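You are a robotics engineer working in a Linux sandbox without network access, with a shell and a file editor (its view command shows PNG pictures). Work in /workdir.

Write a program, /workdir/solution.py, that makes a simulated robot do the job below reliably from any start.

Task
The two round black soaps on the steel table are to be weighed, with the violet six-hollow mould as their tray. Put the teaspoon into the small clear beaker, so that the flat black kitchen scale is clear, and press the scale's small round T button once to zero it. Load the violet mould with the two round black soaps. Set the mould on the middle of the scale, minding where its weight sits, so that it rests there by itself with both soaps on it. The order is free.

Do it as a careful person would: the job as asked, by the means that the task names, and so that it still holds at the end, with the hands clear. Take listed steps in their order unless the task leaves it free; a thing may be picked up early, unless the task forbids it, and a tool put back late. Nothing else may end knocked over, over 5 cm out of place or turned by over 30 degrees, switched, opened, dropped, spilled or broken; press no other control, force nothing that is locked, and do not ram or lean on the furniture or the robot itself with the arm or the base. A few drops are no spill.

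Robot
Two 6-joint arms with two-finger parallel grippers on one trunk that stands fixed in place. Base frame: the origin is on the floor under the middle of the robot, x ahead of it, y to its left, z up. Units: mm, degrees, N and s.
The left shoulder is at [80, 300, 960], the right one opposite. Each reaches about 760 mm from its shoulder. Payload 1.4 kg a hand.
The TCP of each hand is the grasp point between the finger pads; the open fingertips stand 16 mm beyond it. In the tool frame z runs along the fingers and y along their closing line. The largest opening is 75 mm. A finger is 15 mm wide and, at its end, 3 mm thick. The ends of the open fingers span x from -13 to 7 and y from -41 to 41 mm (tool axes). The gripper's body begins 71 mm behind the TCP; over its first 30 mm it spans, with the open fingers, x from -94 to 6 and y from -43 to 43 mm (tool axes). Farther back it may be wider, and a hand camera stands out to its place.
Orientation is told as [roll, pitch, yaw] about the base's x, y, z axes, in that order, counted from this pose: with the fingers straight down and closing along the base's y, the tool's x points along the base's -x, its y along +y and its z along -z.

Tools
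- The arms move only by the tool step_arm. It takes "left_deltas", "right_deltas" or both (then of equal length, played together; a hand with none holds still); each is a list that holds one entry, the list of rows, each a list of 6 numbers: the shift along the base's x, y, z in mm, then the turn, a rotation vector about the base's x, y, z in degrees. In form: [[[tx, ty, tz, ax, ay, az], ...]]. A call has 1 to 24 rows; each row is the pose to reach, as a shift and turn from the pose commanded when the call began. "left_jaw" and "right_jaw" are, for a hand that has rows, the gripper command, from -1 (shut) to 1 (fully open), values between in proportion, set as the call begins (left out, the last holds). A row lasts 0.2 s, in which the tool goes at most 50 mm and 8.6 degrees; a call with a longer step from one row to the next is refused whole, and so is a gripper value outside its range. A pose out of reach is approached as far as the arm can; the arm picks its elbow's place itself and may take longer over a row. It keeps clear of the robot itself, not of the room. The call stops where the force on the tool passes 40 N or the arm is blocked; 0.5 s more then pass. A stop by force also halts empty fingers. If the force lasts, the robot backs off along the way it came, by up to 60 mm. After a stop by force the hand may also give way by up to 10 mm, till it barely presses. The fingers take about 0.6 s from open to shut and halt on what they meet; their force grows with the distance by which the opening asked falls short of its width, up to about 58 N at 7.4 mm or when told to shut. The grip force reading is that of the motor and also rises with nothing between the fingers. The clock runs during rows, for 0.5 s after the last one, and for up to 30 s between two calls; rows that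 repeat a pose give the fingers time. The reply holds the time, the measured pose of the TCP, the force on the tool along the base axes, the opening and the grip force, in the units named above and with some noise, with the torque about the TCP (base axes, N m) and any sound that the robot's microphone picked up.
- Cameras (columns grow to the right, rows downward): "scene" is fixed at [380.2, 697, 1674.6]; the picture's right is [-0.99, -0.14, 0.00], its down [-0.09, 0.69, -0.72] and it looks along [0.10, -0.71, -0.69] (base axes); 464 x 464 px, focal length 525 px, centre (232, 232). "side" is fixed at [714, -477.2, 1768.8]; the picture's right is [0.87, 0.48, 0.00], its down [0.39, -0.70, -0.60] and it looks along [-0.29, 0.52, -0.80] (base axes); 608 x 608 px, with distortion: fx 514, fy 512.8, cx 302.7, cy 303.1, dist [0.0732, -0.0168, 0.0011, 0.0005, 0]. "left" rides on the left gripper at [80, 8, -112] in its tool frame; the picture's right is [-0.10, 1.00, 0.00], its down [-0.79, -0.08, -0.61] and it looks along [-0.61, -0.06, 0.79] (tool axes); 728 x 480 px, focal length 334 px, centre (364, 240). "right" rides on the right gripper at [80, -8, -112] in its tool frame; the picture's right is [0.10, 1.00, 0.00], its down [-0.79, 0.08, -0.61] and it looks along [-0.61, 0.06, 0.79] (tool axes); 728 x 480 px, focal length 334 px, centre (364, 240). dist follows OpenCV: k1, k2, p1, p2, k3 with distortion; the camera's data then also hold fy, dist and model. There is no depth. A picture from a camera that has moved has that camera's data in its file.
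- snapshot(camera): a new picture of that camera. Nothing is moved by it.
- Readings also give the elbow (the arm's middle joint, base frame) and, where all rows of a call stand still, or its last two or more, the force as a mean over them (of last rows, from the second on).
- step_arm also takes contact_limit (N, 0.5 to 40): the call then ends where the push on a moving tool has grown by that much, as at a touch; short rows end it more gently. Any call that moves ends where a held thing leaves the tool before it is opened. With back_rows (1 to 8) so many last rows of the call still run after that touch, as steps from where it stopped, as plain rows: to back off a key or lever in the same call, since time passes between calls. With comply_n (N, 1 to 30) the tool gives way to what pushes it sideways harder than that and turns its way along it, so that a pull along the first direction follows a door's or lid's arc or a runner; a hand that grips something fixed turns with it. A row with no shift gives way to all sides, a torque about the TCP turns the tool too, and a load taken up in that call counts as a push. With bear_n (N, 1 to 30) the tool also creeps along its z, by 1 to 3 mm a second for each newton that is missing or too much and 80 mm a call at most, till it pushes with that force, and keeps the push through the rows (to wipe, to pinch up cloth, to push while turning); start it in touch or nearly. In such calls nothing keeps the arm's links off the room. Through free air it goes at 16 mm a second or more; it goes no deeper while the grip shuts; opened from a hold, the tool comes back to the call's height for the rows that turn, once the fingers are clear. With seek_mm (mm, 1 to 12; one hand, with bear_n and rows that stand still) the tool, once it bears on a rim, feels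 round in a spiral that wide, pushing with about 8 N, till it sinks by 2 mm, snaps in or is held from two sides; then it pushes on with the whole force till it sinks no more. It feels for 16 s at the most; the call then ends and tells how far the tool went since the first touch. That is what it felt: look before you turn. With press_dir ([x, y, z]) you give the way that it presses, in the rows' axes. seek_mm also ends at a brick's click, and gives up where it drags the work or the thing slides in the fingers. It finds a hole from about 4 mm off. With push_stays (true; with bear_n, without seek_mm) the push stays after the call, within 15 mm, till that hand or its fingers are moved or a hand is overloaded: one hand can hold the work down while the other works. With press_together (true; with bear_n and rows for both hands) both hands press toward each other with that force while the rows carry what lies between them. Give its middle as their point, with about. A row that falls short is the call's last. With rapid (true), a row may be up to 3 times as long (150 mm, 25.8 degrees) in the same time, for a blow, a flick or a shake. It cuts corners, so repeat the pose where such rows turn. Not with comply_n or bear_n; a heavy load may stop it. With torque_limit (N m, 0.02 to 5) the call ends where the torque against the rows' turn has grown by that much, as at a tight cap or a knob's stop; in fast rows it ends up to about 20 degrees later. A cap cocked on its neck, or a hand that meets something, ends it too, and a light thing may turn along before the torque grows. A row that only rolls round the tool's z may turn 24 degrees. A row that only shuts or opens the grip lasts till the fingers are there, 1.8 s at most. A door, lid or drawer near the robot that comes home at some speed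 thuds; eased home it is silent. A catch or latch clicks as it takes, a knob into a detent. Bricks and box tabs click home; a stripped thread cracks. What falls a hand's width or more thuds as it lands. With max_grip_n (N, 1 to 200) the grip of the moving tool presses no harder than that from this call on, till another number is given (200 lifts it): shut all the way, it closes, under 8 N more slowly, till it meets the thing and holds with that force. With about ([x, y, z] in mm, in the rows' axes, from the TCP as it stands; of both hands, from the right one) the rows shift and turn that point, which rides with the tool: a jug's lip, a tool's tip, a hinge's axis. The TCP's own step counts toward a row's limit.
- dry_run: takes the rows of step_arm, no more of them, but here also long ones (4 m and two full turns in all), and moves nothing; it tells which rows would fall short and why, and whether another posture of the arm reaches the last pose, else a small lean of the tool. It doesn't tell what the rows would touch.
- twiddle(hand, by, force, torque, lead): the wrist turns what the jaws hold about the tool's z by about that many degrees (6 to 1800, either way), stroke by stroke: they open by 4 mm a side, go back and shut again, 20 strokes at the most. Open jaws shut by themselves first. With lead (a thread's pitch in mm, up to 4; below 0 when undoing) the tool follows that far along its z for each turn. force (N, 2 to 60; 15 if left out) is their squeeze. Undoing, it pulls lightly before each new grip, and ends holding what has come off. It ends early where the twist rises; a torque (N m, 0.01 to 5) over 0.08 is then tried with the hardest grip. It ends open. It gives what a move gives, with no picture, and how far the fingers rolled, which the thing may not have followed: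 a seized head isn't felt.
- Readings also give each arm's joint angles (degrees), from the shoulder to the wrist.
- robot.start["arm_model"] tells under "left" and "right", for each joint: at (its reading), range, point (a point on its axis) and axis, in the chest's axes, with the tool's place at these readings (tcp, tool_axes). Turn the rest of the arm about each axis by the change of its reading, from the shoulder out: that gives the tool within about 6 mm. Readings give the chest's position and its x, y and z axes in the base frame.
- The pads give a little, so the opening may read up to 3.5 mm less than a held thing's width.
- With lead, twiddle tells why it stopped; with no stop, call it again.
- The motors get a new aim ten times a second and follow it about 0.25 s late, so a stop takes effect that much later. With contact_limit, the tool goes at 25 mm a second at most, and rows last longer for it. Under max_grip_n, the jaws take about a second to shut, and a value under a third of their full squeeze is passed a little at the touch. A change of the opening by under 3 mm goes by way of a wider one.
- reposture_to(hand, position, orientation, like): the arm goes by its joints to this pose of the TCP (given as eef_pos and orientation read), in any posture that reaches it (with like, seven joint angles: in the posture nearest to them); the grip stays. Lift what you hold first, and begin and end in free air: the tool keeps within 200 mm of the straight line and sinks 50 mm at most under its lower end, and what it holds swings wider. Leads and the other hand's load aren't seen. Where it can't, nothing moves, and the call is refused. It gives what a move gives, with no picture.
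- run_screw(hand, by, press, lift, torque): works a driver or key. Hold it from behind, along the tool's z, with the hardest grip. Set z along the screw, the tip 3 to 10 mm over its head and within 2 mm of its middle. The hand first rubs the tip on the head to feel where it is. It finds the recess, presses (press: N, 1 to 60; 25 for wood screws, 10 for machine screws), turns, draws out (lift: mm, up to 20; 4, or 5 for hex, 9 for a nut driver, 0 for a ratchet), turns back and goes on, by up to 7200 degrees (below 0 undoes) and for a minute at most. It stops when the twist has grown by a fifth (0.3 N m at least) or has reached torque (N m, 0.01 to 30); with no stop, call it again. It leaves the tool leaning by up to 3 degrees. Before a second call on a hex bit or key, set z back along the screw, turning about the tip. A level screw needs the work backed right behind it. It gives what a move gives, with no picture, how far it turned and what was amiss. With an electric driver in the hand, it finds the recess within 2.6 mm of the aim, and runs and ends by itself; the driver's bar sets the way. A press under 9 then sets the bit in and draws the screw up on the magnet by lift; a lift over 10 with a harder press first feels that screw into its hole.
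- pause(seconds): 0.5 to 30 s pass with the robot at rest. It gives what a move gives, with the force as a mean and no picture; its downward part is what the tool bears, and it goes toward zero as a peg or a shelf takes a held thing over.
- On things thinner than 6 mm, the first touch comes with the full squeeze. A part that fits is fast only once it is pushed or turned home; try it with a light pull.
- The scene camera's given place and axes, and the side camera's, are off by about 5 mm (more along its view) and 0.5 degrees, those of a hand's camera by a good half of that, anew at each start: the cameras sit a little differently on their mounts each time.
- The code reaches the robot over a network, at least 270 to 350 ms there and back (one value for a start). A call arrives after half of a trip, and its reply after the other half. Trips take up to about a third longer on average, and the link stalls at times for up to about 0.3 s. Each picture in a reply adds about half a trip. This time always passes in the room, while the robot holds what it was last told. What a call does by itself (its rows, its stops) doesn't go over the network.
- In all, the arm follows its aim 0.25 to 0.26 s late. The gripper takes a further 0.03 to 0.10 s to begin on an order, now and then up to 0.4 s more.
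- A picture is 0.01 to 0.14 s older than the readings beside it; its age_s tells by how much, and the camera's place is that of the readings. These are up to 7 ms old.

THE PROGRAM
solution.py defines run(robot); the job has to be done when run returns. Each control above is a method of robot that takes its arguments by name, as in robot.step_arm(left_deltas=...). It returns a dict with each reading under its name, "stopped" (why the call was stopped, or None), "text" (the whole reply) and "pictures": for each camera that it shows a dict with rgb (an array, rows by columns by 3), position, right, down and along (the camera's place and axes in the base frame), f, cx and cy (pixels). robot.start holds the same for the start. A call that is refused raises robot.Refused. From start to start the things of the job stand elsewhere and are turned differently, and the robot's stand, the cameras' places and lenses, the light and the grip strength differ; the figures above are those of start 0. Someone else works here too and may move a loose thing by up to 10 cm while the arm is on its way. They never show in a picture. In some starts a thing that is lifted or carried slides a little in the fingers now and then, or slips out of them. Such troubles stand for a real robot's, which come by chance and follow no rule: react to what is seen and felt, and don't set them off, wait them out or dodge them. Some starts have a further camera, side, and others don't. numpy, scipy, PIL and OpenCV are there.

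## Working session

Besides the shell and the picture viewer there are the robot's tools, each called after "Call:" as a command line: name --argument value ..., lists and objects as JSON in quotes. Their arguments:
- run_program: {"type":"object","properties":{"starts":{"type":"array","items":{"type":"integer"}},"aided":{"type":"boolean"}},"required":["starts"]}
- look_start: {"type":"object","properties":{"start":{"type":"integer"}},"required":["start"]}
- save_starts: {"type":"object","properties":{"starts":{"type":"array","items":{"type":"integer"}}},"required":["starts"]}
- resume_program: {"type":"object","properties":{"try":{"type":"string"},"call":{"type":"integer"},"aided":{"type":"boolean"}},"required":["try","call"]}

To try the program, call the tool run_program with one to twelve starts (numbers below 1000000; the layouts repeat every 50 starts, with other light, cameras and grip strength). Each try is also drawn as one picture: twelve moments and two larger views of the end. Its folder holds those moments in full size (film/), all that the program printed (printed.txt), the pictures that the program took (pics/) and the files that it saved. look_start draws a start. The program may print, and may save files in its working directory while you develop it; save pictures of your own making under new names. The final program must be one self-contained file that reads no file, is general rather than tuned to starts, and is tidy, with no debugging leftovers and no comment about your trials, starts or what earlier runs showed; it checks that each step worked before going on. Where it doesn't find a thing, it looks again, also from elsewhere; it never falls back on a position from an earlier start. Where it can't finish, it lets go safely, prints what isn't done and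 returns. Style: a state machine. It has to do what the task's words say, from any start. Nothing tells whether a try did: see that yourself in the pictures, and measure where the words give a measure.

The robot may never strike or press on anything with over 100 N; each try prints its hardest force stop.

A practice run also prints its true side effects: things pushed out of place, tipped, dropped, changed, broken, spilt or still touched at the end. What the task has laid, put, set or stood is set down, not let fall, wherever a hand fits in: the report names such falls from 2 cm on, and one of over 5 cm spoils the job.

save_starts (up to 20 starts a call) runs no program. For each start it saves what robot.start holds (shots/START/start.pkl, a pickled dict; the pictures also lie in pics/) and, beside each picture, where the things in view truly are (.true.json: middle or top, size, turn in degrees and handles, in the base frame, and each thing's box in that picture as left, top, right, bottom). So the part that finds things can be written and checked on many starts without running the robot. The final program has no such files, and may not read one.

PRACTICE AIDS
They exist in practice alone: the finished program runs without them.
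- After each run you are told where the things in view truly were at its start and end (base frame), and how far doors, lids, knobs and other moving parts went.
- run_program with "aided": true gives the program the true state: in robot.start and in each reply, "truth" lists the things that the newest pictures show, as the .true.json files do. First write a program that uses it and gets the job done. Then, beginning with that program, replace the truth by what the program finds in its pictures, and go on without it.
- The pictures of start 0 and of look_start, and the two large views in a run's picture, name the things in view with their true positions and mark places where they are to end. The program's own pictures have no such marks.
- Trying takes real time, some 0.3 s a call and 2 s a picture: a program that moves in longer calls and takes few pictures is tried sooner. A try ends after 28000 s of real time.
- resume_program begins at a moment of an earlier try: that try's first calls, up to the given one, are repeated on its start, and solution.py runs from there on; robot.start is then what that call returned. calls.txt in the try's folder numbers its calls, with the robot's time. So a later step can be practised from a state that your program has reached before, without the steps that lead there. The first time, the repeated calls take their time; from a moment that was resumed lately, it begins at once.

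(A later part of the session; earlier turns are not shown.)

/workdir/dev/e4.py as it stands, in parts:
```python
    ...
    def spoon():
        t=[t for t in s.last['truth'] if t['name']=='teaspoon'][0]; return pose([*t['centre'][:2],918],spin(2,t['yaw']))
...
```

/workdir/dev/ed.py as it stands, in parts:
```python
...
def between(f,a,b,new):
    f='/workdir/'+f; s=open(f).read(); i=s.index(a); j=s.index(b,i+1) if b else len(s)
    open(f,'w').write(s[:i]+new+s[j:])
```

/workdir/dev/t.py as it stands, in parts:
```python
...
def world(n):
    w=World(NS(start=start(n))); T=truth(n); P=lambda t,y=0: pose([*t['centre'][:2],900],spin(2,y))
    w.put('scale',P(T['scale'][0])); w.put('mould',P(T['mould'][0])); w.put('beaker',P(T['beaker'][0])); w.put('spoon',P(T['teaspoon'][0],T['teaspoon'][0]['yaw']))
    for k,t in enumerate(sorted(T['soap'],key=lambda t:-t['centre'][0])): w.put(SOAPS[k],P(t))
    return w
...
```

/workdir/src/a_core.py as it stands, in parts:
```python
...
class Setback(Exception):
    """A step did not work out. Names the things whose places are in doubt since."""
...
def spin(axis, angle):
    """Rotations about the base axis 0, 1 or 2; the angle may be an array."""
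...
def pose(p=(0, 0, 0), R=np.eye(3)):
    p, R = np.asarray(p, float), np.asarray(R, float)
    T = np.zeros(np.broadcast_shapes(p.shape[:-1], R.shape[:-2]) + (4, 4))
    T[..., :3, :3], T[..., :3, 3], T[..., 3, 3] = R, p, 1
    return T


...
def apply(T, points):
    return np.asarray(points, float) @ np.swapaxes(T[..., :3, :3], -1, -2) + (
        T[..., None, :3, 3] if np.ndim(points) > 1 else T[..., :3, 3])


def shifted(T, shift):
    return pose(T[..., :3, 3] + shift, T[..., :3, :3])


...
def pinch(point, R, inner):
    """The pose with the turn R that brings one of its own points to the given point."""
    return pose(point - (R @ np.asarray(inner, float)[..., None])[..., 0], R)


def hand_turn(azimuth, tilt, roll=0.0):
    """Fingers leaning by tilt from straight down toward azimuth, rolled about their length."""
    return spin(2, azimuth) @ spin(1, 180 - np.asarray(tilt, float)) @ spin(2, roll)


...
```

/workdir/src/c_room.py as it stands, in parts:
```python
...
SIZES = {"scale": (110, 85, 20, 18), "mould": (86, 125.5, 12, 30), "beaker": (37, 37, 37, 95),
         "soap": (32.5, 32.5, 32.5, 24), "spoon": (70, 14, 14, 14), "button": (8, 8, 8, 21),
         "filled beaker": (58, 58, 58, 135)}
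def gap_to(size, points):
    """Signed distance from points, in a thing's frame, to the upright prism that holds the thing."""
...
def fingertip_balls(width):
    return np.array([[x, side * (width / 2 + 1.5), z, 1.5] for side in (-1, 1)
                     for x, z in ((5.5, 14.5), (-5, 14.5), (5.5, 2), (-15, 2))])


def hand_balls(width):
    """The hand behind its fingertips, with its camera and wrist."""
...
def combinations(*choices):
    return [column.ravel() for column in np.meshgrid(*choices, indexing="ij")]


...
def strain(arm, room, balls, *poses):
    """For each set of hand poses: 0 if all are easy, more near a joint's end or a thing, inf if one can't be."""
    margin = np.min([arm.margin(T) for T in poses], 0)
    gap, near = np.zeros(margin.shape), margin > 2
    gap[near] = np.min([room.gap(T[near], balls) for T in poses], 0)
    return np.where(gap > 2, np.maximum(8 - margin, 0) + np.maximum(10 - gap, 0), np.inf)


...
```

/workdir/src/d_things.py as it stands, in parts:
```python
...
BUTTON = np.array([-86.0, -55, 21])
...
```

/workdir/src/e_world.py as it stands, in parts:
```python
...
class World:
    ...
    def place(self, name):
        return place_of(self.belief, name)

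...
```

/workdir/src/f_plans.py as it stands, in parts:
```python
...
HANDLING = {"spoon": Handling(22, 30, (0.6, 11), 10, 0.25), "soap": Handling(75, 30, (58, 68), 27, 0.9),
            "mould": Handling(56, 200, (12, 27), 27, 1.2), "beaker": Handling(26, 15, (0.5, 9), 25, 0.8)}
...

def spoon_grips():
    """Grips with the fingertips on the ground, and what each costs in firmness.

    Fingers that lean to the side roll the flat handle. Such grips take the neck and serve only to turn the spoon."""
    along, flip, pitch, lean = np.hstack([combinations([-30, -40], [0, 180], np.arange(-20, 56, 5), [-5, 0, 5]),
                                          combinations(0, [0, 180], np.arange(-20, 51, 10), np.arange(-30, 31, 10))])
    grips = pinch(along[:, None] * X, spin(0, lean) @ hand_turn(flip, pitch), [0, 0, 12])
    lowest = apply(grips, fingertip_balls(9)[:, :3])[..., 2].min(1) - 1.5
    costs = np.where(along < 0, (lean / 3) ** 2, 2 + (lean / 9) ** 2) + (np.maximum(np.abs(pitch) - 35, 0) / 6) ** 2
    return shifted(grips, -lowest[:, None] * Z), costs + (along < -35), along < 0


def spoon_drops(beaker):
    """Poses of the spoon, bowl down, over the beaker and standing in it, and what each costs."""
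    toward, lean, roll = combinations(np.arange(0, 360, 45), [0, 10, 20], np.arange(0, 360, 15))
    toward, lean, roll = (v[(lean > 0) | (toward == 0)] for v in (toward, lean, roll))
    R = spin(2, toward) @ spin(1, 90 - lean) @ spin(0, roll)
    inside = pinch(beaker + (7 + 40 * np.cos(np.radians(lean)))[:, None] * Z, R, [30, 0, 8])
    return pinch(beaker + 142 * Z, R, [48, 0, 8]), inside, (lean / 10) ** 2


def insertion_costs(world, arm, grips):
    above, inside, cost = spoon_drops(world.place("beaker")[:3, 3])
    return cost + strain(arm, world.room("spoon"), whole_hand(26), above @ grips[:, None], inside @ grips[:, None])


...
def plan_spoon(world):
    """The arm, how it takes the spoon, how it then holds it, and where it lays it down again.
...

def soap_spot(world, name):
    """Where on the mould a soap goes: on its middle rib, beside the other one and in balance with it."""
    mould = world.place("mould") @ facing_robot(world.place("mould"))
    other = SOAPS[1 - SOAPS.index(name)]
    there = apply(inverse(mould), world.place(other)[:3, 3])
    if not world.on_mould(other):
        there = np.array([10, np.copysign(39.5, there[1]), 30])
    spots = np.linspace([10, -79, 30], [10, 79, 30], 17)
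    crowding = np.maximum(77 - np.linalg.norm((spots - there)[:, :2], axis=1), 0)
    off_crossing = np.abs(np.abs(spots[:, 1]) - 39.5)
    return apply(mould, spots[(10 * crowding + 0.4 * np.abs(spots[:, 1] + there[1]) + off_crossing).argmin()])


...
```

```bash
cd /workdir; cat src/c_room.py src/d_things.py; cat dev/debug.py dev/lib.py dev/sm.py dev/lg.sh dev/t.py dev/show.py dev/ed.py
```

```text
# ---------------------------------------------------------------- keeping clear

#         half length, half width, corner radius, height
SIZES = {"scale": (110, 85, 20, 18), "mould": (86, 125.5, 12, 30), "beaker": (37, 37, 37, 95),
         "soap": (32.5, 32.5, 32.5, 24), "spoon": (70, 14, 14, 14), "button": (8, 8, 8, 21),
         "filled beaker": (58, 58, 58, 135)}


def gap_to(size, points):
    """Signed distance from points, in a thing's frame, to the upright prism that holds the thing."""
    half_x, half_y, radius, height = size
    dx, dy = np.abs(points[..., 0]) - half_x + radius, np.abs(points[..., 1]) - half_y + radius
    aside = np.hypot(np.maximum(dx, 0), np.maximum(dy, 0)) + np.minimum(np.maximum(dx, dy), 0) - radius
    above = points[..., 2] - height
    return np.hypot(np.maximum(aside, 0), np.maximum(above, 0)) + np.minimum(np.maximum(aside, above), 0)


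def beads(first, last, count):
    """A row of balls, each given as x, y, z, radius."""
    return np.linspace(first, last, count)


def fingertip_balls(width):
    return np.array([[x, side * (width / 2 + 1.5), z, 1.5] for side in (-1, 1)
                     for x, z in ((5.5, 14.5), (-5, 14.5), (5.5, 2), (-15, 2))])


def hand_balls(width):
    """The hand behind its fingertips, with its camera and wrist."""
    half = width / 2
    side = np.vstack([beads([4, half + 3, -10, 3], [-2, half + 13, -52, 10], 4),
                      beads([-21, half + 3, -10, 3], [-30, half + 5, -22, 4], 2),
                      beads([-45, half + 6, -34, 6], [-84, half + 8, -56, 10], 3),
                      beads([-14, 28, -78, 22], [-74, 28, -78, 22], 3)])
    return np.vstack([side, side * [1, -1, 1, 1], beads([-44, 0, -115, 45], [-44, 0, -175, 48], 2),
                      beads([25, 0, -102, 9], [62, 0, -112, 9], 3), beads([88, -6, -118, 15], [88, 6, -118, 15], 2)])


class Room:
    """The table and the things on it, each a (frame, size)."""

    def __init__(self, table, solids):
        self.table, self.solids = table, [(inverse(frame), size) for frame, size in solids]

    def distance(self, points):
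        least = points[..., 2] - self.table
        for into, size in self.solids:
            least = np.minimum(least, gap_to(size, points @ into[:3, :3].T + into[:3, 3]))
        return least

    def gap(self, T, balls):
        """Least distance to anything from balls that ride on the poses T."""
        return (self.distance(apply(T, balls[:, :3])) - balls[:, 3]).min(-1)


def moved_balls(T, balls):
    return np.c_[apply(T, balls[:, :3]), balls[:, 3]]


def combinations(*choices):
    return [column.ravel() for column in np.meshgrid(*choices, indexing="ij")]


def whole_hand(width):
    return np.vstack([fingertip_balls(width), hand_balls(width)])


def joint_line(arm, first, last, speed):
    """Joint readings after first up to last, at about so many mm a row."""
    poses = arm.chain.tool(np.linspace(first, last, 9))
    longest = max(length(twist_between(a, b)) for a, b in zip(poses, poses[1:]))
    return np.linspace(first, last, int(8 * longest / speed) + 2)[1:]


def route(arm, goal, room, balls, speed):
    """The joint readings along the shortest way to a true pose that keeps well clear."""
    def stops(T):
        return [[]] + [[arm.chain.within(arm.joints_for(arm.raised(T, by)), 2.5)] for by in (30, 60, 110, 180)]

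    end, best = arm.chain.within(arm.joints_for(goal), 1.5), (-np.inf, None)
    for first, second in product(stops(arm.true_pose()), stops(goal)):
        corners = [arm.q, *first, *second, end]
        path = np.vstack([joint_line(arm, a, b, speed) for a, b in zip(corners, corners[1:])])
        gaps = room.gap(arm.true_pose(np.vstack([arm.q, path])), balls)
        steps = np.arange(len(gaps))
        wanted = np.minimum(28, np.minimum(gaps[0] + 8 * steps, gaps[-1] + 8 * steps[::-1]))
        merit = (gaps - wanted).min() - 0.15 * len(path)
        if merit > best[0]:
            best = merit, path
    return best[1]


def strain(arm, room, balls, *poses):
    """For each set of hand poses: 0 if all are easy, more near a joint's end or a thing, inf if one can't be."""
    margin = np.min([arm.margin(T) for T in poses], 0)
    gap, near = np.zeros(margin.shape), margin > 2
    gap[near] = np.min([room.gap(T[near], balls) for T in poses], 0)
    return np.where(gap > 2, np.maximum(8 - margin, 0) + np.maximum(10 - gap, 0), np.inf)


def viewpoint(arm, point, room, balls, swing, distance):
    """A hand pose whose camera has the point in the clear part of its picture, from about swing to the side."""
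    turned, tilt, away = combinations(np.arange(-60, 61, 15), np.arange(0, 46, 5), distance + np.arange(-40, 281, 40))
    R = hand_turn(heading(point - arm.chain.base) + turned, tilt)
    T = pinch(point, R, [80, 0, -112] + away[:, None] * unit(np.array([-0.35, 0, 1])))
    cost = np.abs(turned - swing) * 0.6 + np.abs(tilt - 12) + np.abs(away - distance) * 0.15
    cost += 50 * np.maximum(5 - arm.margin(T), 0) + 10 * np.maximum(35 - room.gap(T, balls), 0)
    return T[cost.argmin()]


# ---------------------------------------------------------------- what the things look like
# Each outline is in the thing's frame and depends on where the eye is in that frame.

HOLLOWS = [(x, y) for x in (-40.5, 40.5) for y in (-79, 0, 79)]
MOULD_EDGES = [Edges.chain(rounded_box([0, 0, 30], 86, 125.5, 12), None, "violet", 6)] + [
    Edges.chain(ring([x, y, 30], 33)[::-1], None, "violet", 7) for x, y in HOLLOWS]
SCALE_RIM = Edges.chain(rounded_box([0, 0, 18], 110, 85, 20), None, "black", 5, slack=0.4)
SCALE_DISPLAY = Edges.chain(rounded_box([-86.5, 0, 18], 12.5, 31, 1), None, "green", 3, weight=2.0)
BEAKER_EDGES = [Edges.chain(ring([0, 0, z], r), None, "dark", 3.5, ridge=True, slack=0.8)
                for r, z in ((34.8, 95), (24, 0.5))]

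#                         along, half width, height
SPOON_SHAPE = np.array([[-69, 3.0, 3], [-65, 4.6, 3], [-55, 4.8, 3], [-40, 4.3, 3.5], [-30, 3.9, 5], [0, 2.8, 10],
                        [18, 2.5, 13], [25, 4, 11], [32, 11, 10], [40, 14, 9.5], [48, 14.5, 9], [58, 12.5, 8],
                        [66, 7.5, 7], [70, 2, 7]])
SPOON_SIDES = Edges.chain(np.vstack([SPOON_SHAPE * [1, -1, 1], SPOON_SHAPE[::-1]]), None, "light", 3, slack=0.6)
SPOON_SPINE = Edges.chain(SPOON_SHAPE[1:8] * [1, 0, 1], None, "light", 3, ridge=True, weight=2.0)


def facing(edges, eye):
    """Above 0 where the side under an edge is turned to the eye."""
    return (unit((eye - edges.points) * [1, 1, 0]) * edges.normals).sum(1)


def mould_outline(eye):
    return MOULD_EDGES


def scale_outline(eye):
    return [SCALE_RIM.only(((eye - SCALE_RIM.points) * SCALE_RIM.normals).sum(1) < 10), SCALE_DISPLAY]


def beaker_outline(eye):
    return BEAKER_EDGES


def soap_outline(eye):
    """The far top edge and the flanks; on the near side the soap merges with its mirror image."""
    toward = heading(eye)
    aside = np.degrees(np.arccos(32.3 / max(np.hypot(*eye[:2]), 33)))
    outline = [Edges.chain(ring([0, 0, 21], 31.7, toward + aside, toward + 360 - aside), None, "black", 2.5, slack=1.2)]
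    for angle in (toward - aside, toward + aside):
        out = spin(2, angle) @ X
        outline.append(Edges.chain([32.3 * out + 2 * Z, 32.3 * out + 20 * Z], out, "black", 3, slack=0.6))
    return outline


def spoon_outline(eye):
    if np.linalg.norm(eye) < 450:
        return [SPOON_SIDES]
    return [SPOON_SIDES.only(SPOON_SIDES.points[:, 0] > 28), SPOON_SPINE]


Kind = namedtuple("Kind", "outline yaws cell score share mark", defaults=[None])
KINDS = {"mould": Kind(mould_outline, np.arange(-90, 90, 3), 3.0, 0.35, 0.5),
         "scale": Kind(scale_outline, np.arange(-180, 180, 4), 3.0, 0.45, 0.55),
         "beaker": Kind(beaker_outline, [0], 1.5, 0.33, 0.45),
         "soap": Kind(soap_outline, [0], 2.0, 0.55, 0.6, ("orange", 21, 22)),
         "spoon": Kind(spoon_outline, np.arange(-180, 180, 4), 1.5, 0.5, 0.45)}
SOAPS = ("soap 1", "soap 2")
THINGS = ("mould", "scale", *SOAPS, "beaker", "spoon")
PAN = np.array([18.0, 0, 18])
BUTTON = np.array([-86.0, -55, 21])


def kind_of(name):
    return name.split()[0]


def footprint(kind):
    """Points round and under a thing's foot, in its frame."""
    half_x, half_y, radius, _ = SIZES[kind]
    rim = Edges.chain(rounded_box([0, 0, 0], half_x, half_y, radius), None, None, 10).points
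    return np.vstack([rim * share for share in (1, 0.8, 0.6, 0.4, 0.2)])


def body_balls(name):
    """Points round the foot and the top of a thing, in its frame."""
    half_x, half_y, radius, height = SIZES[kind_of(name)]
    foot = Edges.chain(rounded_box([0, 0, 0], half_x, half_y, radius), None, None, 16).points
    return np.pad(np.vstack([foot, foot + height * Z]), ((0, 0), (0, 1)))


# ===== development harness
import pickle, traceback, time as _time
np.set_printoptions(precision=1,suppress=True,linewidth=200)
_L=open('log.txt','w'); _S={'n':0,'t':0,'truth':{},'call':0}
def _log(*a): print(f"{_S['t']:6.1f} c{_S['call']}",*a,file=_L,flush=True)
_TN={'spoon':'teaspoon'}
def _truth(name,near):
    c=[t for t in _S['truth'].get(_TN.get(name,kind_of(name)),[]) if 'centre' in t]
    return min(c,key=lambda t:np.linalg.norm(np.array(t['centre'])-near)) if c else None
class _R:
    def __init__(s,r): s.r=r; s.start=r.start; s.Refused=r.Refused
    def snapshot(s,camera):
        r=s.r.snapshot(camera=camera); _S['n']+=1; _S['call']+=1; _S['truth']={}
        for t in r.get('truth',[]): _S['truth'].setdefault(t['name'].split()[-1],[]).append(t)
        return r
    def step_arm(s,**k):
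        r=s.r.step_arm(**k); _S['t']=r['t']; _S['call']+=1
        x=[l for l in r['text'].split('\n') if any(w in l for w in('heard','reach','short'))]
        if x or r['stopped']: _log('   !!',r['stopped'],x)
        return r
def _wrap(cls,name,after=None,before=None):
    f=getattr(cls,name)
    def g(s,*a,**k):
        if before: before(s,*a,**k)
        r=f(s,*a,**k)
        if after: after(s,r,*a,**k)
        return r
    g.__name__=name; setattr(cls,name,g)
for _n in [n for n,f in vars(Job).items() if callable(f) and n not in('__init__','run','choose','loose_soaps','off_middle','undone')]:
    _wrap(Job,_n,before=lambda s,*a,_n=_n,**k:_log('=====',_n,getattr(s,'setback','') if _n=='recover' else ''))
for _n in ('find','take','carry','set_down','calibrate'):
    _wrap(Worker,_n,before=lambda s,*a,_n=_n,**k:_log(' --',_n,*[x.hand if isinstance(x,Arm) else x for x in a if isinstance(x,(str,Arm))]))
def _moved(s,r,path,**k):
    T=s.true_pose(); m=twist_between(s.chain.tool(path[-1]),s.reading)
    _log(f'   {s.hand[0]} {len(path)}r',T[:3,3].round(),f'tilt {np.degrees(np.arccos(-T[2,2])):.0f} miss',m[:3],f'{np.linalg.norm(m[3:]):.1f} w {s.width} F {np.linalg.norm(s.force):.0f} mg {s.chain.margin(path).min():.0f}','T' if k.get('touching') else '',*([np.round(x,1) for x in(path[-1]-s.q,s.lag)] if abs(m[:3]).max()>9 else []))
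_wrap(Arm,'follow',_moved)
def _spy(s,r,*a,**k):
    if s.held and 'truth' in s.robot.start:
        s.robot.snapshot(camera='side'); T=s.true_pose()@s.held.frame; c=apply(T,[0,0,SIZES[kind_of(s.held.name)][3]/2]); t=_truth(s.held.name,c)
        if t: _log('      held',s.held.name,'in hand off',(np.array(t['centre'])-c)@T[:3,:3],'yaw',t.get('yaw'),round(heading(T[:3,0])),'tilt',t.get('tilt'),round(np.degrees(np.arccos(T[2,2]))),'w',s.width)
_wrap(Arm,'step',_spy)
_wrap(Arm,'set_jaw',lambda s,r,w,**k:_log(f'   {s.hand[0]} jaw {w} -> {s.width}'))
def _pic(w,v,camera):
    v.n=_S['n']; _log(f'  pic {v.n} {camera}')
    pickle.dump(dict(camera=camera,cam=v.camera(),rgb=cv2.imencode('.jpg',v.rgb.astype(np.uint8),[1,95])[1],free=cv2.imencode('.png',v.free)[1],focal=v.focal,centre=v.centre,distortion=v.distortion,truth=_S['truth'],
        places={n:w.place(n) for n in THINGS if n in w.belief.part},known=set(w.known),arms={h:(a.true_pose(),a.width,a.held and tuple(a.held)) for h,a in w.arms.items()}),open(f'v{v.n:03d}.pkl','wb'))
_wrap(World,'picture',_pic)
def _tr(w,r,v,name,**k):
    if not hasattr(v,'last'): return
    o,c,found,seen,miss=v.last; del v.last
    if seen.sum()<12: return
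    P=w.place(name); t=_truth(name,P[:3,3]); e=''
    if t: e=f"err {P[:2,3]-t['centre'][:2]}"+(f" {wrap(heading(P[:3,0])-t['yaw'],360 if name=='spoon' else 90):.0f}" if name in('spoon','mould','scale') else '')
    _log(f"      {'ok ' if r else 'NO '}{name} {found.sum()}/{seen.sum()}={found.sum()/seen.sum():.2f} s{v.surprise:.0f} {e}")
_wrap(World,'track',_tr)
_wrap(World,'candidates',lambda w,r,v,name,*a:_log('      cand',name,[(round(float(s),2),T[:3,3].round().tolist()) for s,T in r[:3]]))
_ps=plan_spoon
def plan_spoon(w,*a):
    r=_ps(w,*a); G=spoon_grips()[0]; k=np.abs(G-r[2]).sum((1,2)).argmin(); c=np.hstack([combinations([-30, -40], [0, 180], np.arange(-20, 56, 5), [-5, 0, 5]),combinations(0, [0, 180], np.arange(-20, 51, 10), np.arange(-30, 31, 10))])
    _log('   PLAN along,flip,pitch,lean',[int(x[k]) for x in c],'skew',round(twist_between(r[2],r[1])[5]),'relay' if r[3] is not None else ''); return r
def run(robot):
    try: Job(_R(robot)).run()
    except Exception: _log(traceback.format_exc()); print(traceback.format_exc()[-700:])
    _log('end')
import sys,pickle,json,glob,os,numpy as np,cv2
np.set_printoptions(precision=1,suppress=True,linewidth=170)
def load_src(*names):
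    g={}
    exec(compile(''.join(open('/workdir/src/'+n).read() for n in names),'src','exec'),g); return g
def start(n): return pickle.load(open(f'/workdir/shots/{n}/start.pkl','rb'))
def truth(n):
    d={}
    for f in sorted(glob.glob(f'/workdir/shots/{n}/pics/*.true.json')):
        for t in json.load(open(f))['things']:
            L=d.setdefault(t['name'].split()[-1],[])
            if not any(u.get('centre')==t.get('centre') for u in L): L.append(t)
    return d
ALL=[n for n in range(50) if n!=16]
def dataset(g,pattern='/workdir/runs/012_start*/data.pkl'):
    """yields (n, tag, view, true camera, truth) with cameras calibrated on the true mould"""
    from types import SimpleNamespace as NS
    G=NS(**g); HOL=[(x,y) for x in(-40.5,40.5) for y in(-79,0,79)]
    M=[G.Edges.chain(G.rounded_box([0,0,30],86,125.5,12),None,'violet',5)]+[G.Edges.chain(G.ring([x,y,30],33)[::-1],None,'violet',5) for x,y in HOL]
    for f in sorted(glob.glob(pattern)):
        n=int(f.split('start')[1].split('/')[0]); st,D=pickle.load(open(f,'rb')); T=truth(n%50)
        b=G.Belief(); arms={h:G.Arm(NS(start=st),b,h) for h in G.HANDS}; b.set('table',900,[.01]); b.set('mould',[*T['mould'][0]['centre'][:2],0,0],[.01]*4)
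        for h in G.HANDS: G.View(h,st['pictures'][h],b,arms[h]).fit_fingers()
        for cam,tag,r,rd in D:
            for h in G.HANDS: arms[h].read(rd[h])
            if cam in arms: b.fade(cam+' play',.3,G.Arm.PLAY)
            v=G.View(cam,r['pictures'][cam],b,arms.get(cam))
            if cam in arms: v.hide_fingers()
            v.fit_thing('mould',M,coarse=(tag=='first'),reach=None if cam in arms else 12,needed=.45)
            for t in r['truth']:
                k=t['name'].split()[-1]
                if k in('teaspoon','beaker'): T[k]=[t]
            yield n,cam+' '+tag,v,v.camera(),dict(T)
def crop(v,c,centre,r,size=190,lines=()):
    p=v.project(np.array([centre],float),c)[0]; k=size/2/(r*v.focal[0]/max((centre-c[:3,3])@c[:3,2],30))
    M=np.array([[k,0,size/2-p[0]*k],[0,k,size/2-p[1]*k]]); im=cv2.warpAffine(v.rgb[...,::-1].astype(np.uint8),M,(size,size),flags=cv2.INTER_CUBIC)
    for L in lines:
        for q in v.project(L,c)@M[:,:2].T+M[:,2]:
            if (0<=q).all() and (q<size).all(): im[int(q[1]),int(q[0])]=(0,0,255)
    return im
def cached(g,tags=None):
    for n,tag,d,c,T in pickle.load(open('/tmp/views.pkl','rb')):
        if tags and tag not in tags: continue
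        v=g['View'].__new__(g['View']); v.__dict__.update(d); v.rgb=v.rgb.astype(np.float32); v.features={}; v.camera=lambda x=None,c=c: c; v.arm=None
        yield n,tag,v,c,T
def saved(g,run,n):
    d=pickle.load(open(f'/workdir/runs/{run}/v{n:03d}.pkl','rb'))
    v=g['View'].__new__(g['View']); v.__dict__.update({k:d[k] for k in('focal','centre','distortion')}); v.rgb=cv2.imdecode(d['rgb'],1).astype(np.float32); v.free=cv2.imdecode(d['free'],0)
    v.features={}; v.camera=lambda x=None,c=d['cam']: c; v.arm=None
    return v,d
import sys,glob,re
for d in sorted(glob.glob(f'/workdir/runs/{sys.argv[1]}_start*'),key=lambda s:int(s.split('start')[1])):
    L=open(d+'/log.txt').read().split('\n'); out=[]; last={}
    for l in L:
        if 'PLAN' in l: out.append('P'+re.sub(r'[ ]','',l.split('lean')[1]).replace('skew0',''))
        m=re.search(r'([lr]) jaw 0 -> (\S+)',l)
        if m: out.append(m[1]+m[2])
        if '!!' in l: out.append(re.sub(r".*!! |None |heard: |[\[\]']",'',l)[:50])
        if 'recover' in l: out.append('<'+l.split('recover')[1].strip()[:45]+'>')
        m=re.search(r'held (\w+).* off \[(.*)\] yaw (\S+) (\S+) tilt (\S+) (\S+)',l)
        if m and m[5]!='None':
            t=abs(float(m[5])-float(m[6])); 
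            if t>3.5 and abs(t-last.get(m[1],0))>2.5: out.append(f'{m[1]}~{t:.0f}'); last[m[1]]=t
        if 'Error' in l: out.append(l)
    print(d.split('start')[1],L[-2].split()[0],'s:',' '.join(out)[:int(sys.argv[2]) if len(sys.argv)>2 else 420])
#!/bin/bash
# lg.sh run [from-pattern] [lines]: compact log
f=$(ls -d /workdir/runs/$1*/ | head -1)log.txt
awk -v p="${2:-.}" '$0~p{f=1} f' $f | sed -E 's/^ *([0-9]+)\.[0-9] c[0-9]+ +/\1 /; s/\. +/ /g; s/\[ +/[/g; s/ +/ /g' | awk '/ (ok|NO) /{ $1=""; printf " |%s",$0; next} {printf "\n%s",$0}' | sed -E 's/ [0-9]+\/([0-9]+)=0?/ n\1 /g; s/ err//g' | head -${3:-80} | cut -c1-260
from lib import *; import time
from types import SimpleNamespace as NS
g=load_src('a_core.py','b_view.py','c_room.py','d_things.py','e_world.py','f_plans.py'); globals().update(g)
def world(n):
    w=World(NS(start=start(n))); T=truth(n); P=lambda t,y=0: pose([*t['centre'][:2],900],spin(2,y))
    w.put('scale',P(T['scale'][0])); w.put('mould',P(T['mould'][0])); w.put('beaker',P(T['beaker'][0])); w.put('spoon',P(T['teaspoon'][0],T['teaspoon'][0]['yaw']))
    for k,t in enumerate(sorted(T['soap'],key=lambda t:-t['centre'][0])): w.put(SOAPS[k],P(t))
    return w
tl=lambda T: int(round(np.degrees(np.arccos(-T[2,2]))))
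if __name__=='__main__':
  for n in ALL[int(sys.argv[1])::2]:
    w=world(n); t0=time.time(); o=[str(n)]
    try:
        a,G,goal,cr=plan_mould(w,False); o.append('CROWD'*int(cr>8)); cr>8 and w.put('beaker',shifted(w.place('beaker'),min(cr+4,38)*Y))
        for k in range(5):
            a,G0,G,S=plan_spoon(w); sk=twist_between(G,G0)[5]; o.append(f'{a.hand[0]}:{"B" if G[0,0]<0 else "A"}{np.degrees(np.arcsin(G[0,2])):.0f},{np.degrees(np.arcsin(G[1,2])):.0f}'+('N' if G[0,3]>-18 else '')+(f's{sk:.0f}' if abs(sk)>1 else ''))
            if S is None: break
            w.put('spoon',S)
        w.known.discard('spoon'); w.spoon_in_beaker=True
        a,G=plan_button(w)
        for k in (0,1):
            a,G,S=plan_soap(w,SOAPS[k],soap_spot(w,SOAPS[k])); w.put(SOAPS[k],S)
        a,G,goal,cr=plan_mould(w); r=inverse(w.place('scale'))@goal; o.append(f'| {a.hand[0]}{tl(G)} {r[1,3]:.0f}/{heading(r[:3,0]):.0f}')
    except Setback as e: o.append(str(e))
    print(*o,end=' ;; ',flush=True)
# show.py cols size run:n:thing[:r] ... crops with the believed outline
from lib import *
from mont import montage
g=load_src('a_core.py','b_view.py','c_room.py','d_things.py')
ims=[]
for a in sys.argv[3:]:
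    run,n,name,*r=a.split(':'); run=run.replace('.','_start'); v,d=saved(g,run,int(n)); name=name.replace('_',' '); P=d['places'][name]; c=v.camera()
    v.rgb[v.free==0]*=.75
    L=[g['apply'](P,e.points) for e in g['KINDS'][name.split()[0]].outline(g['apply'](g['inverse'](P),c[:3,3]))]
    im=crop(v,c,P[:3,3]+[0,0,10],float(r[0]) if r else 90,int(sys.argv[2]),L); cv2.putText(im,a,(4,14),0,.45,(0,255,0)); ims.append(im)
montage(ims,'m.png',int(sys.argv[1]))
def sub(f,*pairs):
    f='/workdir/'+f; s=open(f).read()
    for a,b in zip(pairs[::2],pairs[1::2]):
        assert a in s,(f,a); s=s.replace(a,b)
    open(f,'w').write(s)
def between(f,a,b,new):
    f='/workdir/'+f; s=open(f).read(); i=s.index(a); j=s.index(b,i+1) if b else len(s)
    open(f,'w').write(s[:i]+new+s[j:])
```

View /workdir/start0/pics/000_side.png

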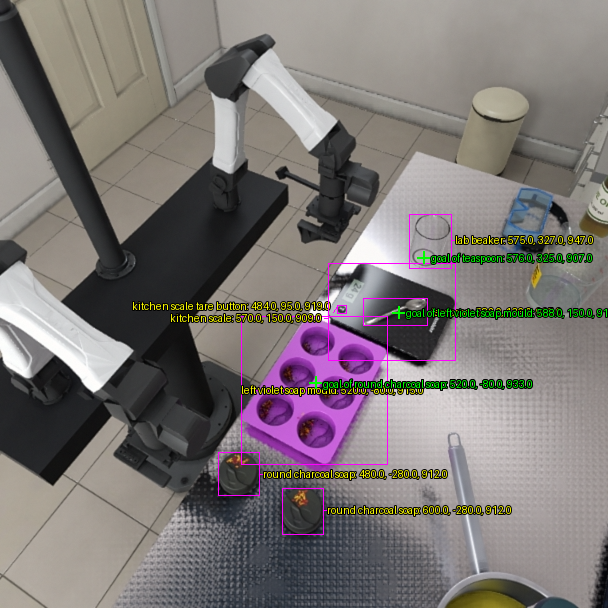

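```bash
cd /workdir; python3 dev/sm.py 020 330; python3 dev/sm.py 021 330; du -sh runs; df -h . | tail -1
```

```text
0 324.9 s: P[-30,180,-15,-10] l6.9 l0.0 click r63.2 stopped in row 7 (right hand): the held thing left <the right arm was stopped: stopped in row 7 (> soap~4 <the soap 1 is not where it was> r63.3 r63.5 l18.7 mould~4 "left hand out of reach, approached as far as the 
1 300.0 s: P[-30,180,45,20]relay l1.7 <the spoon is not held well (1.7 mm)> spoon~67 P[-30,180,45,10]relay l6.6 stopped in row 9 (left hand): the held thing left  spoon~12 <the left arm was stopped: stopped in row 9 (l> P[-30,180,45,10]relay l1.5 <the spoon is not held well (1.5 mm)> spoon~75 spoon~72 P[-30,180,45,0]relay <the spoon is not
2 348.4 s: P[-30,180,55,-10]relay <the spoon is not where it was> P[-30,180,55,-10]relay <the spoon is not where it was> P[-30,180,55,-10]relay l6.7 P[-30,180,0,20] l6.7 spoon~6 l0.1 click r63.2 r63.0 l20.3
3 494.1 s: P[-40,180,40,0]relay l7.0 P[-30,180,-5,-20] r1.6 <the spoon is not held well (1.6 mm)> spoon~71 P[-30,180,-15,-20]skew-15 r0.4 <the spoon is not held well (0.4 mm)> spoon~18 P[-30,180,10,-20] l2.1 <the spoon is not held well (2.1 mm)> spoon~71 P[-30,180,-20,-20] <the spoon is not where it was> P[-30,0,40,-20]relay r6.7 spoon~5 P
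5 247.9 s: P[-40,0,30,0] l7.3 l0.2 click r63.4 r63.0 l20.2
6 345.0 s: P[-30,180,50,0]relay <the spoon is not where it was> P[-30,180,50,0]relay l7.1 P[-40,180,10,10] l7.4 spoon~11 spoon~6 l0.2 click r62.6 r63.0 l18.5
7 265.4 s: P[-40,0,45,0] l7.3 l0.1 click r63.0 <the soap 2 is not where it was> r63.1 l18.2
8 258.8 s: P[-40,0,40,0] l7.2 l0.0 click <the soap 1 is not where it was> r62.7 r63.3 r19.1
10 329.1 s: P[-30,180,40,10]relay l1.7 <the spoon is not held well (1.7 mm)> spoon~75 P[-30,180,40,10]relay l6.8 spoon~11 P[-30,180,10,20] l5.8 spoon~18 spoon~6 l0.2 click r63.0 r62.9 l19.0
11 300.0 s: l5.1 P[-40,0,35,0] l7.1 l0.2 click r63.1 r62.5 l19.5
12 614.3 s: P[-40,180,-20,0] l7.6 l0.2 click r62.3 stopped in row 14 (right hand): the held thing lef soap~30 <the right arm was stopped: stopped in row 14 > <the soap 2 is not to be seen> <the soap 2 is not to be seen> <the soap 2 is not to be seen> <the soap 2 is not to be seen> <the soap 2 is not to be seen> <the soap 2 is not to be seen
13 252.7 s: P[-30,180,0,20] l6.8 spoon~9 l0.1 click r62.9 r62.6 l19.5
1 395.6 s: P[0,180,40,20]relay l1.9 spoon~64 spoon~67 P[-40,180,20,5] <the spoon is not where it was> P[0,180,40,10]relay l5.0 spoon~13 P[-40,180,20,5] l1.3 spoon~78 <the spoon has rolled in the fingers> spoon~81 P[-40,180,20,5] l7.4 spoon~4 l0.0 click r63.3 r63.2 l20.7
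12 248.7 s: P[-40,180,-20,0] l7.4 l0.0 click r63.5 r63.0 l18.6
23 337.1 s: P[0,0,-10,30]relay stopped in row 4 (left hand): the force on the too <the left arm was stopped: stopped in row 4 (l> P[0,0,-10,30]relay l2.1 spoon~56 spoon~60 spoon~54 P[-40,180,-20,0] l7.5 spoon~12 l0.1 click r63.1 r63.1 l18.5
26 338.1 s: P[0,0,50,-30]skew-30relay <the fingers do not get down round the spoon> P[0,0,50,-30]skew-30relay l0.7 spoon~12 P[-40,180,-20,-5] <the spoon is not where it was> P[0,0,50,-30]skew-30relay l0.0 <the spoon is not held well (0.0 mm)> P[0,0,50,-30]skew-15relay <the fingers do not get down round the spoon> P[0,0,50,-30]skew-30relay l
30 326.1 s: P[-40,0,45,-5]skew-15relay r1.1 spoon~85 P[-40,0,40,0] stopped in row 3 (left hand): the arm was blocked  <the left arm was stopped: stopped in row 3 (l> P[-40,0,50,0] l6.9 spoon~5 l0.0 click r62.7 r62.6 r19.6
32 341.4 s: P[0,180,20,20]relay l2.2 spoon~62 spoon~67 spoon~64 P[0,0,10,20]relay l4.7 spoon~12 spoon~15 spoon~19 P[-40,180,-20,0] l7.2 spoon~12 l0.0 click r62.7 r63.0 l18.2
33 378.6 s: P[0,180,40,-20]relay l2.3 spoon~71 P[0,0,10,-30]relay l2.1 spoon~57 spoon~63 spoon~60 P[-40,0,40,0] <the spoon is not where it was> P[-40,0,50,-5] l6.7 l0.0 click r63.2 r62.7 l20.2
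41 371.6 s: P[-40,0,50,5]skew15 l1.5 spoon~77 <the spoon has rolled in the fingers> spoon~82 spoon~78 P[-40,0,50,0]skew15 l1.6 spoon~81 <the spoon has rolled in the fingers> spoon~85 P[-40,0,50,0]skew15 l1.6 spoon~82 <the spoon has rolled in the fingers> spoon~87 P[-40,0,50,5]skew15 l7.7 spoon~9 spoon~5 l0.0 click r61.7 r63.2 r19.3
2.0G	runs
/dev/vda        252G  3.9G   78G   5% /
```

```bash
cd /workdir; dev/lg.sh 021_start33 'set_down' 400 | grep -v held | sed -n '18,42p' | cut -c1-200; echo; dev/lg.sh 021_start1/../021_start1 'set_down' 16 | grep -v held | cut -c1-200
```

```text
100 l 4r [575 95 942.] tilt 32 miss [-8.6 -1.2 -3.1] 14.1 w 21.4 F 3 mg -13 
102 l 4r [576 96 942.] tilt 32 miss [-8.1 -0.7 -3.1] 14.0 w 21.4 F 5 mg -13 
102 pic 27 left | ok scale n131 .99 s5 [-2.7 2.4] 0 | NO spoon n76 .30 s5 [-3.8 -2.5] -3 | ok spoon n75 .63 s1 [-0.2 -1.3] -3
104 l 4r [578 96 941.] tilt 32 miss [-9.4 -1.2 -4 ] 13.8 w 21.4 F 6 mg -13 [-0 0.3 -0.4 0.2 -0 -13.9] [0.2 0.6 -0.4 0.3 0.2 0 ]
106 l 4r [578 96 941.] tilt 31 miss [-9.3 -1.6 -4.1] 13.8 w 21.4 F 3 mg -13 [0 -0 0.3 -0.3 0 -13.8] [0.2 0.5 -0.1 0.1 0.2 0.1]
108 l 4r [579 96 941.] tilt 32 miss [-8.6 -1.6 -4.1] 13.7 w 21.4 F 7 mg -13 
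110 l 4r [579 96 941.] tilt 32 miss [-8.8 -1.6 -4.2] 13.6 w 21.4 F 2 mg -13 
114 l 15r [578 96 940.] tilt 32 miss [-9.1 -1.7 6.9] 13.4 w 21.4 F 10 mg -13 T [0 0.8 1.1 -1 -0 -13.8] [0.2 0.6 0.4 -0.4 0.3 0.1]
118 l 15r [579 96 939.] tilt 32 miss [-8.9 -1.6 10.7] 13.3 w 21.4 F 8 mg -13 T [0 1.1 1.1 -1.1 0 -13.8] [0.2 0.6 0.4 -0.4 0.3 0.1]
120 l jaw 0 -> 2.1
122 l 3r [586 94 956.] tilt 33 miss [-0.1 0.3 -5.3] 0.8 w 2.2 F 8 mg 1 
128 l 20r [582 131 947.] tilt 30 miss [-0.3 -0.6 -13.1] 1.4 w 2.2 F 15 mg 2 [0.3 -0.9 -0.7 0.6 0.8 -0.5] [0.2 -0.6 -0.3 0.3 0.3 -0.3]
128 pic 30 left | ok mould n48 1.00 s3 [-3 2.8] 0 | ok scale n111 .92 s2 [-2.7 2.4] 0
128 -- set_down left
130 l 2r [582 130 943.] tilt 31 miss [-0.6 -0.6 -4.4] 0.3 w 2.1 F 7 mg 10 
132 l 3r [586 130 940.] tilt 33 miss [4 -1.3 6.1] 1.4 w 1.9 F 8 mg 11 T
134 l 3r [586 129 938.] tilt 33 miss [3.2 -1.6 4.7] 1.9 w 2.3 F 4 mg 12 T
137 l jaw 22 -> 21.9
139 l 4r [583 128 992.] tilt 34 miss [-1.1 0.4 2.7] 0.7 w 22.0 F 10 mg 6 
139 ===== clear_scale 
139 PLAN along,flip,pitch,lean [-40, 0, 40, 0] skew 0 
144 l 11r [292 340 1060.] tilt 12 miss [1.7 0.4 0 ] 0.2 w 75.3 F 4 mg 5 
144 pic 34 scene
144 pic 35 side
144 -- take left spoon


70 -- set_down left
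73 l 1r [509 170 960.] tilt 44 miss [1 1.8 -1.4] 0.3 w 1.9 F 4 mg 29 
76 l 7r [510 167 937.] tilt 45 miss [2.5 -1.2 3.4] 1.1 w 1.9 F 3 mg 29 T
78 l 2r [511 168 936.] tilt 45 miss [3.5 0 4.2] 1.2 w 1.9 F 3 mg 30 T
80 l jaw 22 -> 22.0
82 l 4r [513 165 985.] tilt 45 miss [-1 -0.5 -3.5] 0.3 w 22.2 F 2 mg 27 
82 ===== clear_scale 
82 PLAN along,flip,pitch,lean [-40, 180, 20, 5] skew 0 
88 l 10r [291 341 1063.] tilt 12 miss [0.5 1.1 2.9] 0.3 w 75.1 F 1 mg 3 
88 pic 24 scene
88 pic 25 side
88 -- take left spoon
```

```bash
cd /workdir; grep -n -E "spoon|=====|PLAN" runs/021_start33/log.txt | cut -c1-150 | sed -n '12,60p' | awk 'NR%1==0' | sed -E 's/ +/ /g' | grep -v "held spoon" 
```

```text
88: 56.1 c33 ok spoon 71/93=0.76 s0 err [-0.5 1.4] 0
110: 82.0 c50 ===== clear_scale 
111: 82.0 c50 PLAN along,flip,pitch,lean [0, 0, 10, -30] skew 0 relay
115: 88.9 c53 -- take left spoon
119: 93.8 c55 NO spoon 22/76=0.29 s2 err [-4.8 -0.7] -19
120: 93.8 c55 ok spoon 70/80=0.88 s9 err [-3.8 -2.3] -3
127: 102.1 c60 NO spoon 23/76=0.30 s5 err [-3.8 -2.5] -3
128: 102.1 c60 ok spoon 47/75=0.63 s1 err [-0.2 -1.3] -3
152: 139.3 c80 ===== clear_scale 
153: 139.3 c80 PLAN along,flip,pitch,lean [-40, 0, 40, 0] skew 0 
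157: 144.7 c83 -- take left spoon
163: 149.0 c85 NO spoon 5/97=0.05 s0 err [-75.9 29.9] 9
164: 149.0 c85 NO spoon 4/97=0.04 s0 err [-75.9 29.9] 9
165: 149.0 c85 ===== recover the spoon is not where it was
175: 154.8 c89 NO spoon 15/64=0.23 s0 err [-75.9 29.9] 9
181: 154.8 c89 NO spoon 4/64=0.06 s0 err [-75.9 29.9] 9
182: 154.8 c89 -- find spoon
190: 158.9 c91 NO spoon 6/100=0.06 s0 err [-75.9 29.9] 9
191: 158.9 c91 cand spoon [(0.63, [655.0, 98.0, 918.0]), (0.55, [647.0, 95.0, 918.0]), (0.39, [536.0, 24.0, 918.0])]
192: 158.9 c91 ok spoon 82/100=0.82 s0 err [-4.4 1.7] -0
193: 158.9 c91 ===== make_room 
194: 158.9 c91 ===== clear_scale 
195: 158.9 c91 PLAN along,flip,pitch,lean [-40, 0, 50, -5] skew 0 
199: 167.8 c94 -- take left spoon
204: 172.6 c96 ok spoon 73/100=0.73 s2 err [-4.4 2.3] 0
211: 177.1 c100 ok spoon 75/100=0.75 s1 err [-4.1 2.3] 1
221: 190.2 c109 ===== insert_spoon 
247: 222.5 c130 ===== zero_scale 
279: 243.0 c142 ===== load_soap 
331: 285.5 c171 ===== load_soap 
381: 318.6 c195 ===== set_mould 
435: 363.2 c224 ===== inspect 
```

```bash
cd /workdir; sed -n '/c8[0-9] /,/c110 /p' runs/021_start1/log.txt | grep -E "spoon|pic" | cut -c1-150 | sed -E 's/ +/ /g' | head -30; cat runs/021_start1/printed.txt
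```

```text
 129.8 c80 held spoon in hand off [ 9.5 -4.4 -1.2] yaw -151.0 -146 tilt 14 1 w 5.0
 132.6 c82 held spoon in hand off [ 7.5 -5.6 -0.8] yaw -140.0 -135 tilt 15 0 w 5.0
 132.6 c83 pic 36 left
 135.1 c85 held spoon in hand off [ 7. -5.5 -1.1] yaw -140.0 -135 tilt 15 0 w 5.0
 138.0 c87 held spoon in hand off [ 6. -5.2 -0.5] yaw -140.0 -135 tilt 15 0 w 4.9
 139.9 c89 held spoon in hand off [ 7.3 -4.1 -0.9] yaw -140.0 -135 tilt 15 1 w 4.9
 149.6 c93 pic 40 scene
 149.6 c94 pic 41 side
 149.6 c94 -- take left spoon
 153.5 c96 pic 42 left
 153.5 c96 ok spoon 64/66=0.97 s2 err [ 6. -1.7] 1
 155.8 c98 pic 43 left
 155.8 c98 ok spoon 61/67=0.91 s0 err [ 5.8 -1.7] 1
 167.6 c106 held spoon in hand off [ 2.8 -6.5 4.8] yaw -151.0 -140 tilt 80 2 w 1.3
 167.6 c106 ===== recover the spoon has rolled in the fingers
 169.6 c108 held spoon in hand off [ 3. -5.9 5.4] yaw -151.0 -140 tilt 81 0 w 1.3
 172.7 c110 held spoon in hand off [ 3.3 -5.9 4.9] yaw -150.0 -139 tilt 80 1 w 1.3
clear_scale: the spoon is not where it was
clear_scale: the spoon has rolled in the fingers
done
```

```bash
cd /workdir/dev; ./p <<'E'
between('src/f_plans.py','def spoon_grips','def spoon_drops','''def spoon_grips():
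    """Grips with the fingertips on the ground, what each costs in firmness, and whether it is on the handle.

    Fingers that lean to the side roll the flat handle. Such grips take the neck and serve only to turn the spoon."""
    along, flip, pitch, lean = np.hstack([combinations([-30, -40], [0, 180], np.arange(-20, 56, 5), [-5, 0, 5]),
                                          combinations(-5, [0, 180], np.arange(-20, 51, 10), np.arange(-20, 21, 10))])
    on_handle = along < -20
    grips = pinch(along[:, None] * X, spin(0, lean) @ hand_turn(flip, pitch), [0, 0, 12])
    lowest = apply(grips, fingertip_balls(9)[:, :3])[..., 2].min(1) - 1.5
    costs = np.where(on_handle, (lean / 2.2) ** 2 + (along < -35), 2 + (lean / 7) ** 2)
    return shifted(grips, -lowest[:, None] * Z), costs + (np.maximum(np.abs(pitch) - 35, 0) / 6) ** 2, on_handle


''')
between('src/f_plans.py','def plan_spoon','def soap_spot','''def plan_spoon(world, failed=()):
    """The arm, how it takes the spoon, how it then holds it, and where it lays it down again.

    The last is None if that hold gets it into the beaker. Fingers that close askew turn the spoon.
    Grips like those that have failed are less welcome."""
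    grips, firmness, on_handle = spoon_grips()
    x, y, yaw = combinations(np.arange(-60, 61, 30), np.arange(-50, 51, 25), np.arange(0, 360, 15))
    spots = pose(np.c_[x, y, 0 * x + 18], spin(2, yaw))
    spine = apply(spots, np.linspace([-66, 0, 0], [58, 0, 0], 7))
    safe = (gap_to(SIZES["scale"], spine - 999 * Z) < -8) & (np.linalg.norm(spine - BUTTON, axis=-1) > 32)
    spots = world.place("scale") @ spots[safe.all(1)]
    arms, room = list(world.arms.values()), world.room("spoon")

    def lying(places, width):
        poses = places[..., None, :, :] @ grips
        return np.stack([strain(arm, room, hand_balls(width), poses, shifted(poses, 25 * Z)) for arm in arms], -2)

    finish = np.full((len(arms), len(grips)), np.inf)
    finish[:, on_handle] = [insertion_costs(world, arm, grips[on_handle]).min(1) for arm in arms]
    onward, on_spots = finish, lying(spots, 24)
    for _ in range(3):
        relaid = 14 + on_spots + (on_spots + firmness + onward).min((1, 2))[:, None, None]
        onward = np.minimum(finish, relaid.min(0))
    skews = (0, -15, 15, -30, 30, -45, 45)
    takes = pose(R=spin(2, skews))[:, None] @ grips
    total = np.array([lying(world.place("spoon") @ pose(R=spin(2, skew)), spoon_opening(skew)) + (skew / 15) ** 2
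                      + np.where(on_handle & (skew != 0), np.inf, firmness + onward) for skew in skews])
    for grip in failed:
        total += 6 * (np.abs(takes - grip)[:, None, :, :3, :3].max((-1, -2)) < 0.15)
    if not np.isfinite(total.min()):
        raise Setback("no hand can get the spoon into the beaker from where it lies")
    k, a, g = np.unravel_index(total.argmin(), total.shape)
    spot = None if finish[a, g] <= onward[a, g] else spots[relaid[:, a, g].argmin()]
    return arms[a], takes[k, g], grips[g], spot


def spoon_opening(skew):
    return HANDLING["spoon"].opening + 0.5 * abs(skew)


''')
sub('dev/debug.py',"combinations(0, [0, 180], np.arange(-20, 51, 10), np.arange(-30, 31, 10))","combinations(-5, [0, 180], np.arange(-20, 51, 10), np.arange(-20, 21, 10))")
E
(python3 t.py 0 > /tmp/t0.txt &  python3 t.py 1 > /tmp/t1.txt; wait); cat /tmp/t0.txt; echo; cat /tmp/t1.txt
```

```text
built
0  l:B45,-4 | l50 0/10 ;; 2  l:A-40,0Ns30 l:A-20,5 | l50 0/10 ;; 4  l:B40,0 | l50 0/10 ;; 6  l:A-40,0N l:A-20,5 | l50 0/10 ;; 8  l:B40,0 | r50 0/10 ;; 10  l:A-40,0Ns-15 l:B20,-19Ns-30 l:B35,-4 | l55 0/10 ;; 12  l:A20,5 | l50 0/10 ;; 14  l:B40,0 | l50 0/30 ;; 17  l:B30,9Ns30 l:B30,0 | l50 0/10 ;; 19  l:A-40,0Ns-15 l:A-20,5 | l50 0/10 ;; 21 CROWD l:B35,0 | r50 0/10 ;; 23  l:A-40,15Ns-15 l:B40,8Ns45 l:A20,-0 | l50 0/5 ;; 25  r:B45,0 l:A20,-0 | l50 0/10 ;; 27  l:A-40,0Ns30 l:A-20,5 | l50 0/10 ;; 29  r:B30,0 l:B30,0 | r50 0/10 ;; 31  l:A-40,0 l:A-20,0 | l50 0/10 ;; 33  l:A-40,-8N l:B20,-19Ns-30 l:B40,0 | l55 0/10 ;; 35  l:B30,0 | l50 0/10 ;; 37  l:A-40,0N l:A-20,5 | l50 0/35 ;; 39  l:B30,0 | l50 0/10 ;; 41  l:B40,8Ns30 l:B30,0 | r50 0/10 ;; 43  l:B45,0 | l55 0/10 ;; 45  l:B55,0 | l55 0/10 ;; 47  l:B35,0 | l50 0/10 ;; 49 CROWD l:B40,8Ns45 l:B35,4 | r50 0/10 ;; 
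1  l:A-40,8Ns-15 l:A-20,0 | l50 0/10 ;; 3  l:B10,20Ns45 l:B40,4 | r50 0/10 ;; 5  l:B30,0 | l50 0/10 ;; 7  l:B40,4 | l50 0/10 ;; 9  l:A-20,0 | l50 0/10 ;; 11 CROWD l:B35,0 | l50 0/10 ;; 13  l:A-20,5 | l50 0/10 ;; 15  l:B40,0 | l50 0/10 ;; 18  r:B40,0 l:A20,-0 | r50 -3/0 ;; 20  l:B35,0 | l50 0/10 ;; 22  l:B35,0 | l50 0/10 ;; 24  l:B35,-4 | l50 0/10 ;; 26  l:B50,-13Ns-30 l:A20,-5 | r50 0/0 ;; 28  l:A-35,0 l:A-10,0 | l50 0/10 ;; 30  r:B50,0Ns-45 l:B40,0 | r50 0/10 ;; 32  l:B10,20Ns30 l:A20,-0 | l50 0/10 ;; 34  l:B30,9Ns15 l:B30,0 | l50 0/10 ;; 36  l:A-35,0 l:A-10,0 | l50 0/10 ;; 38  l:B40,8Ns15 l:B30,0 | l50 0/10 ;; 40 CROWD l:B35,0 | l50 0/10 ;; 42  l:B40,0Ns30 l:A20,-0 | l50 0/35 ;; 44  l:B30,17Ns45 l:A20,-0 | l50 0/10 ;; 46  l:B35,0 | r50 0/10 ;; 48  l:B30,0 | l50 0/10 ;; 
```

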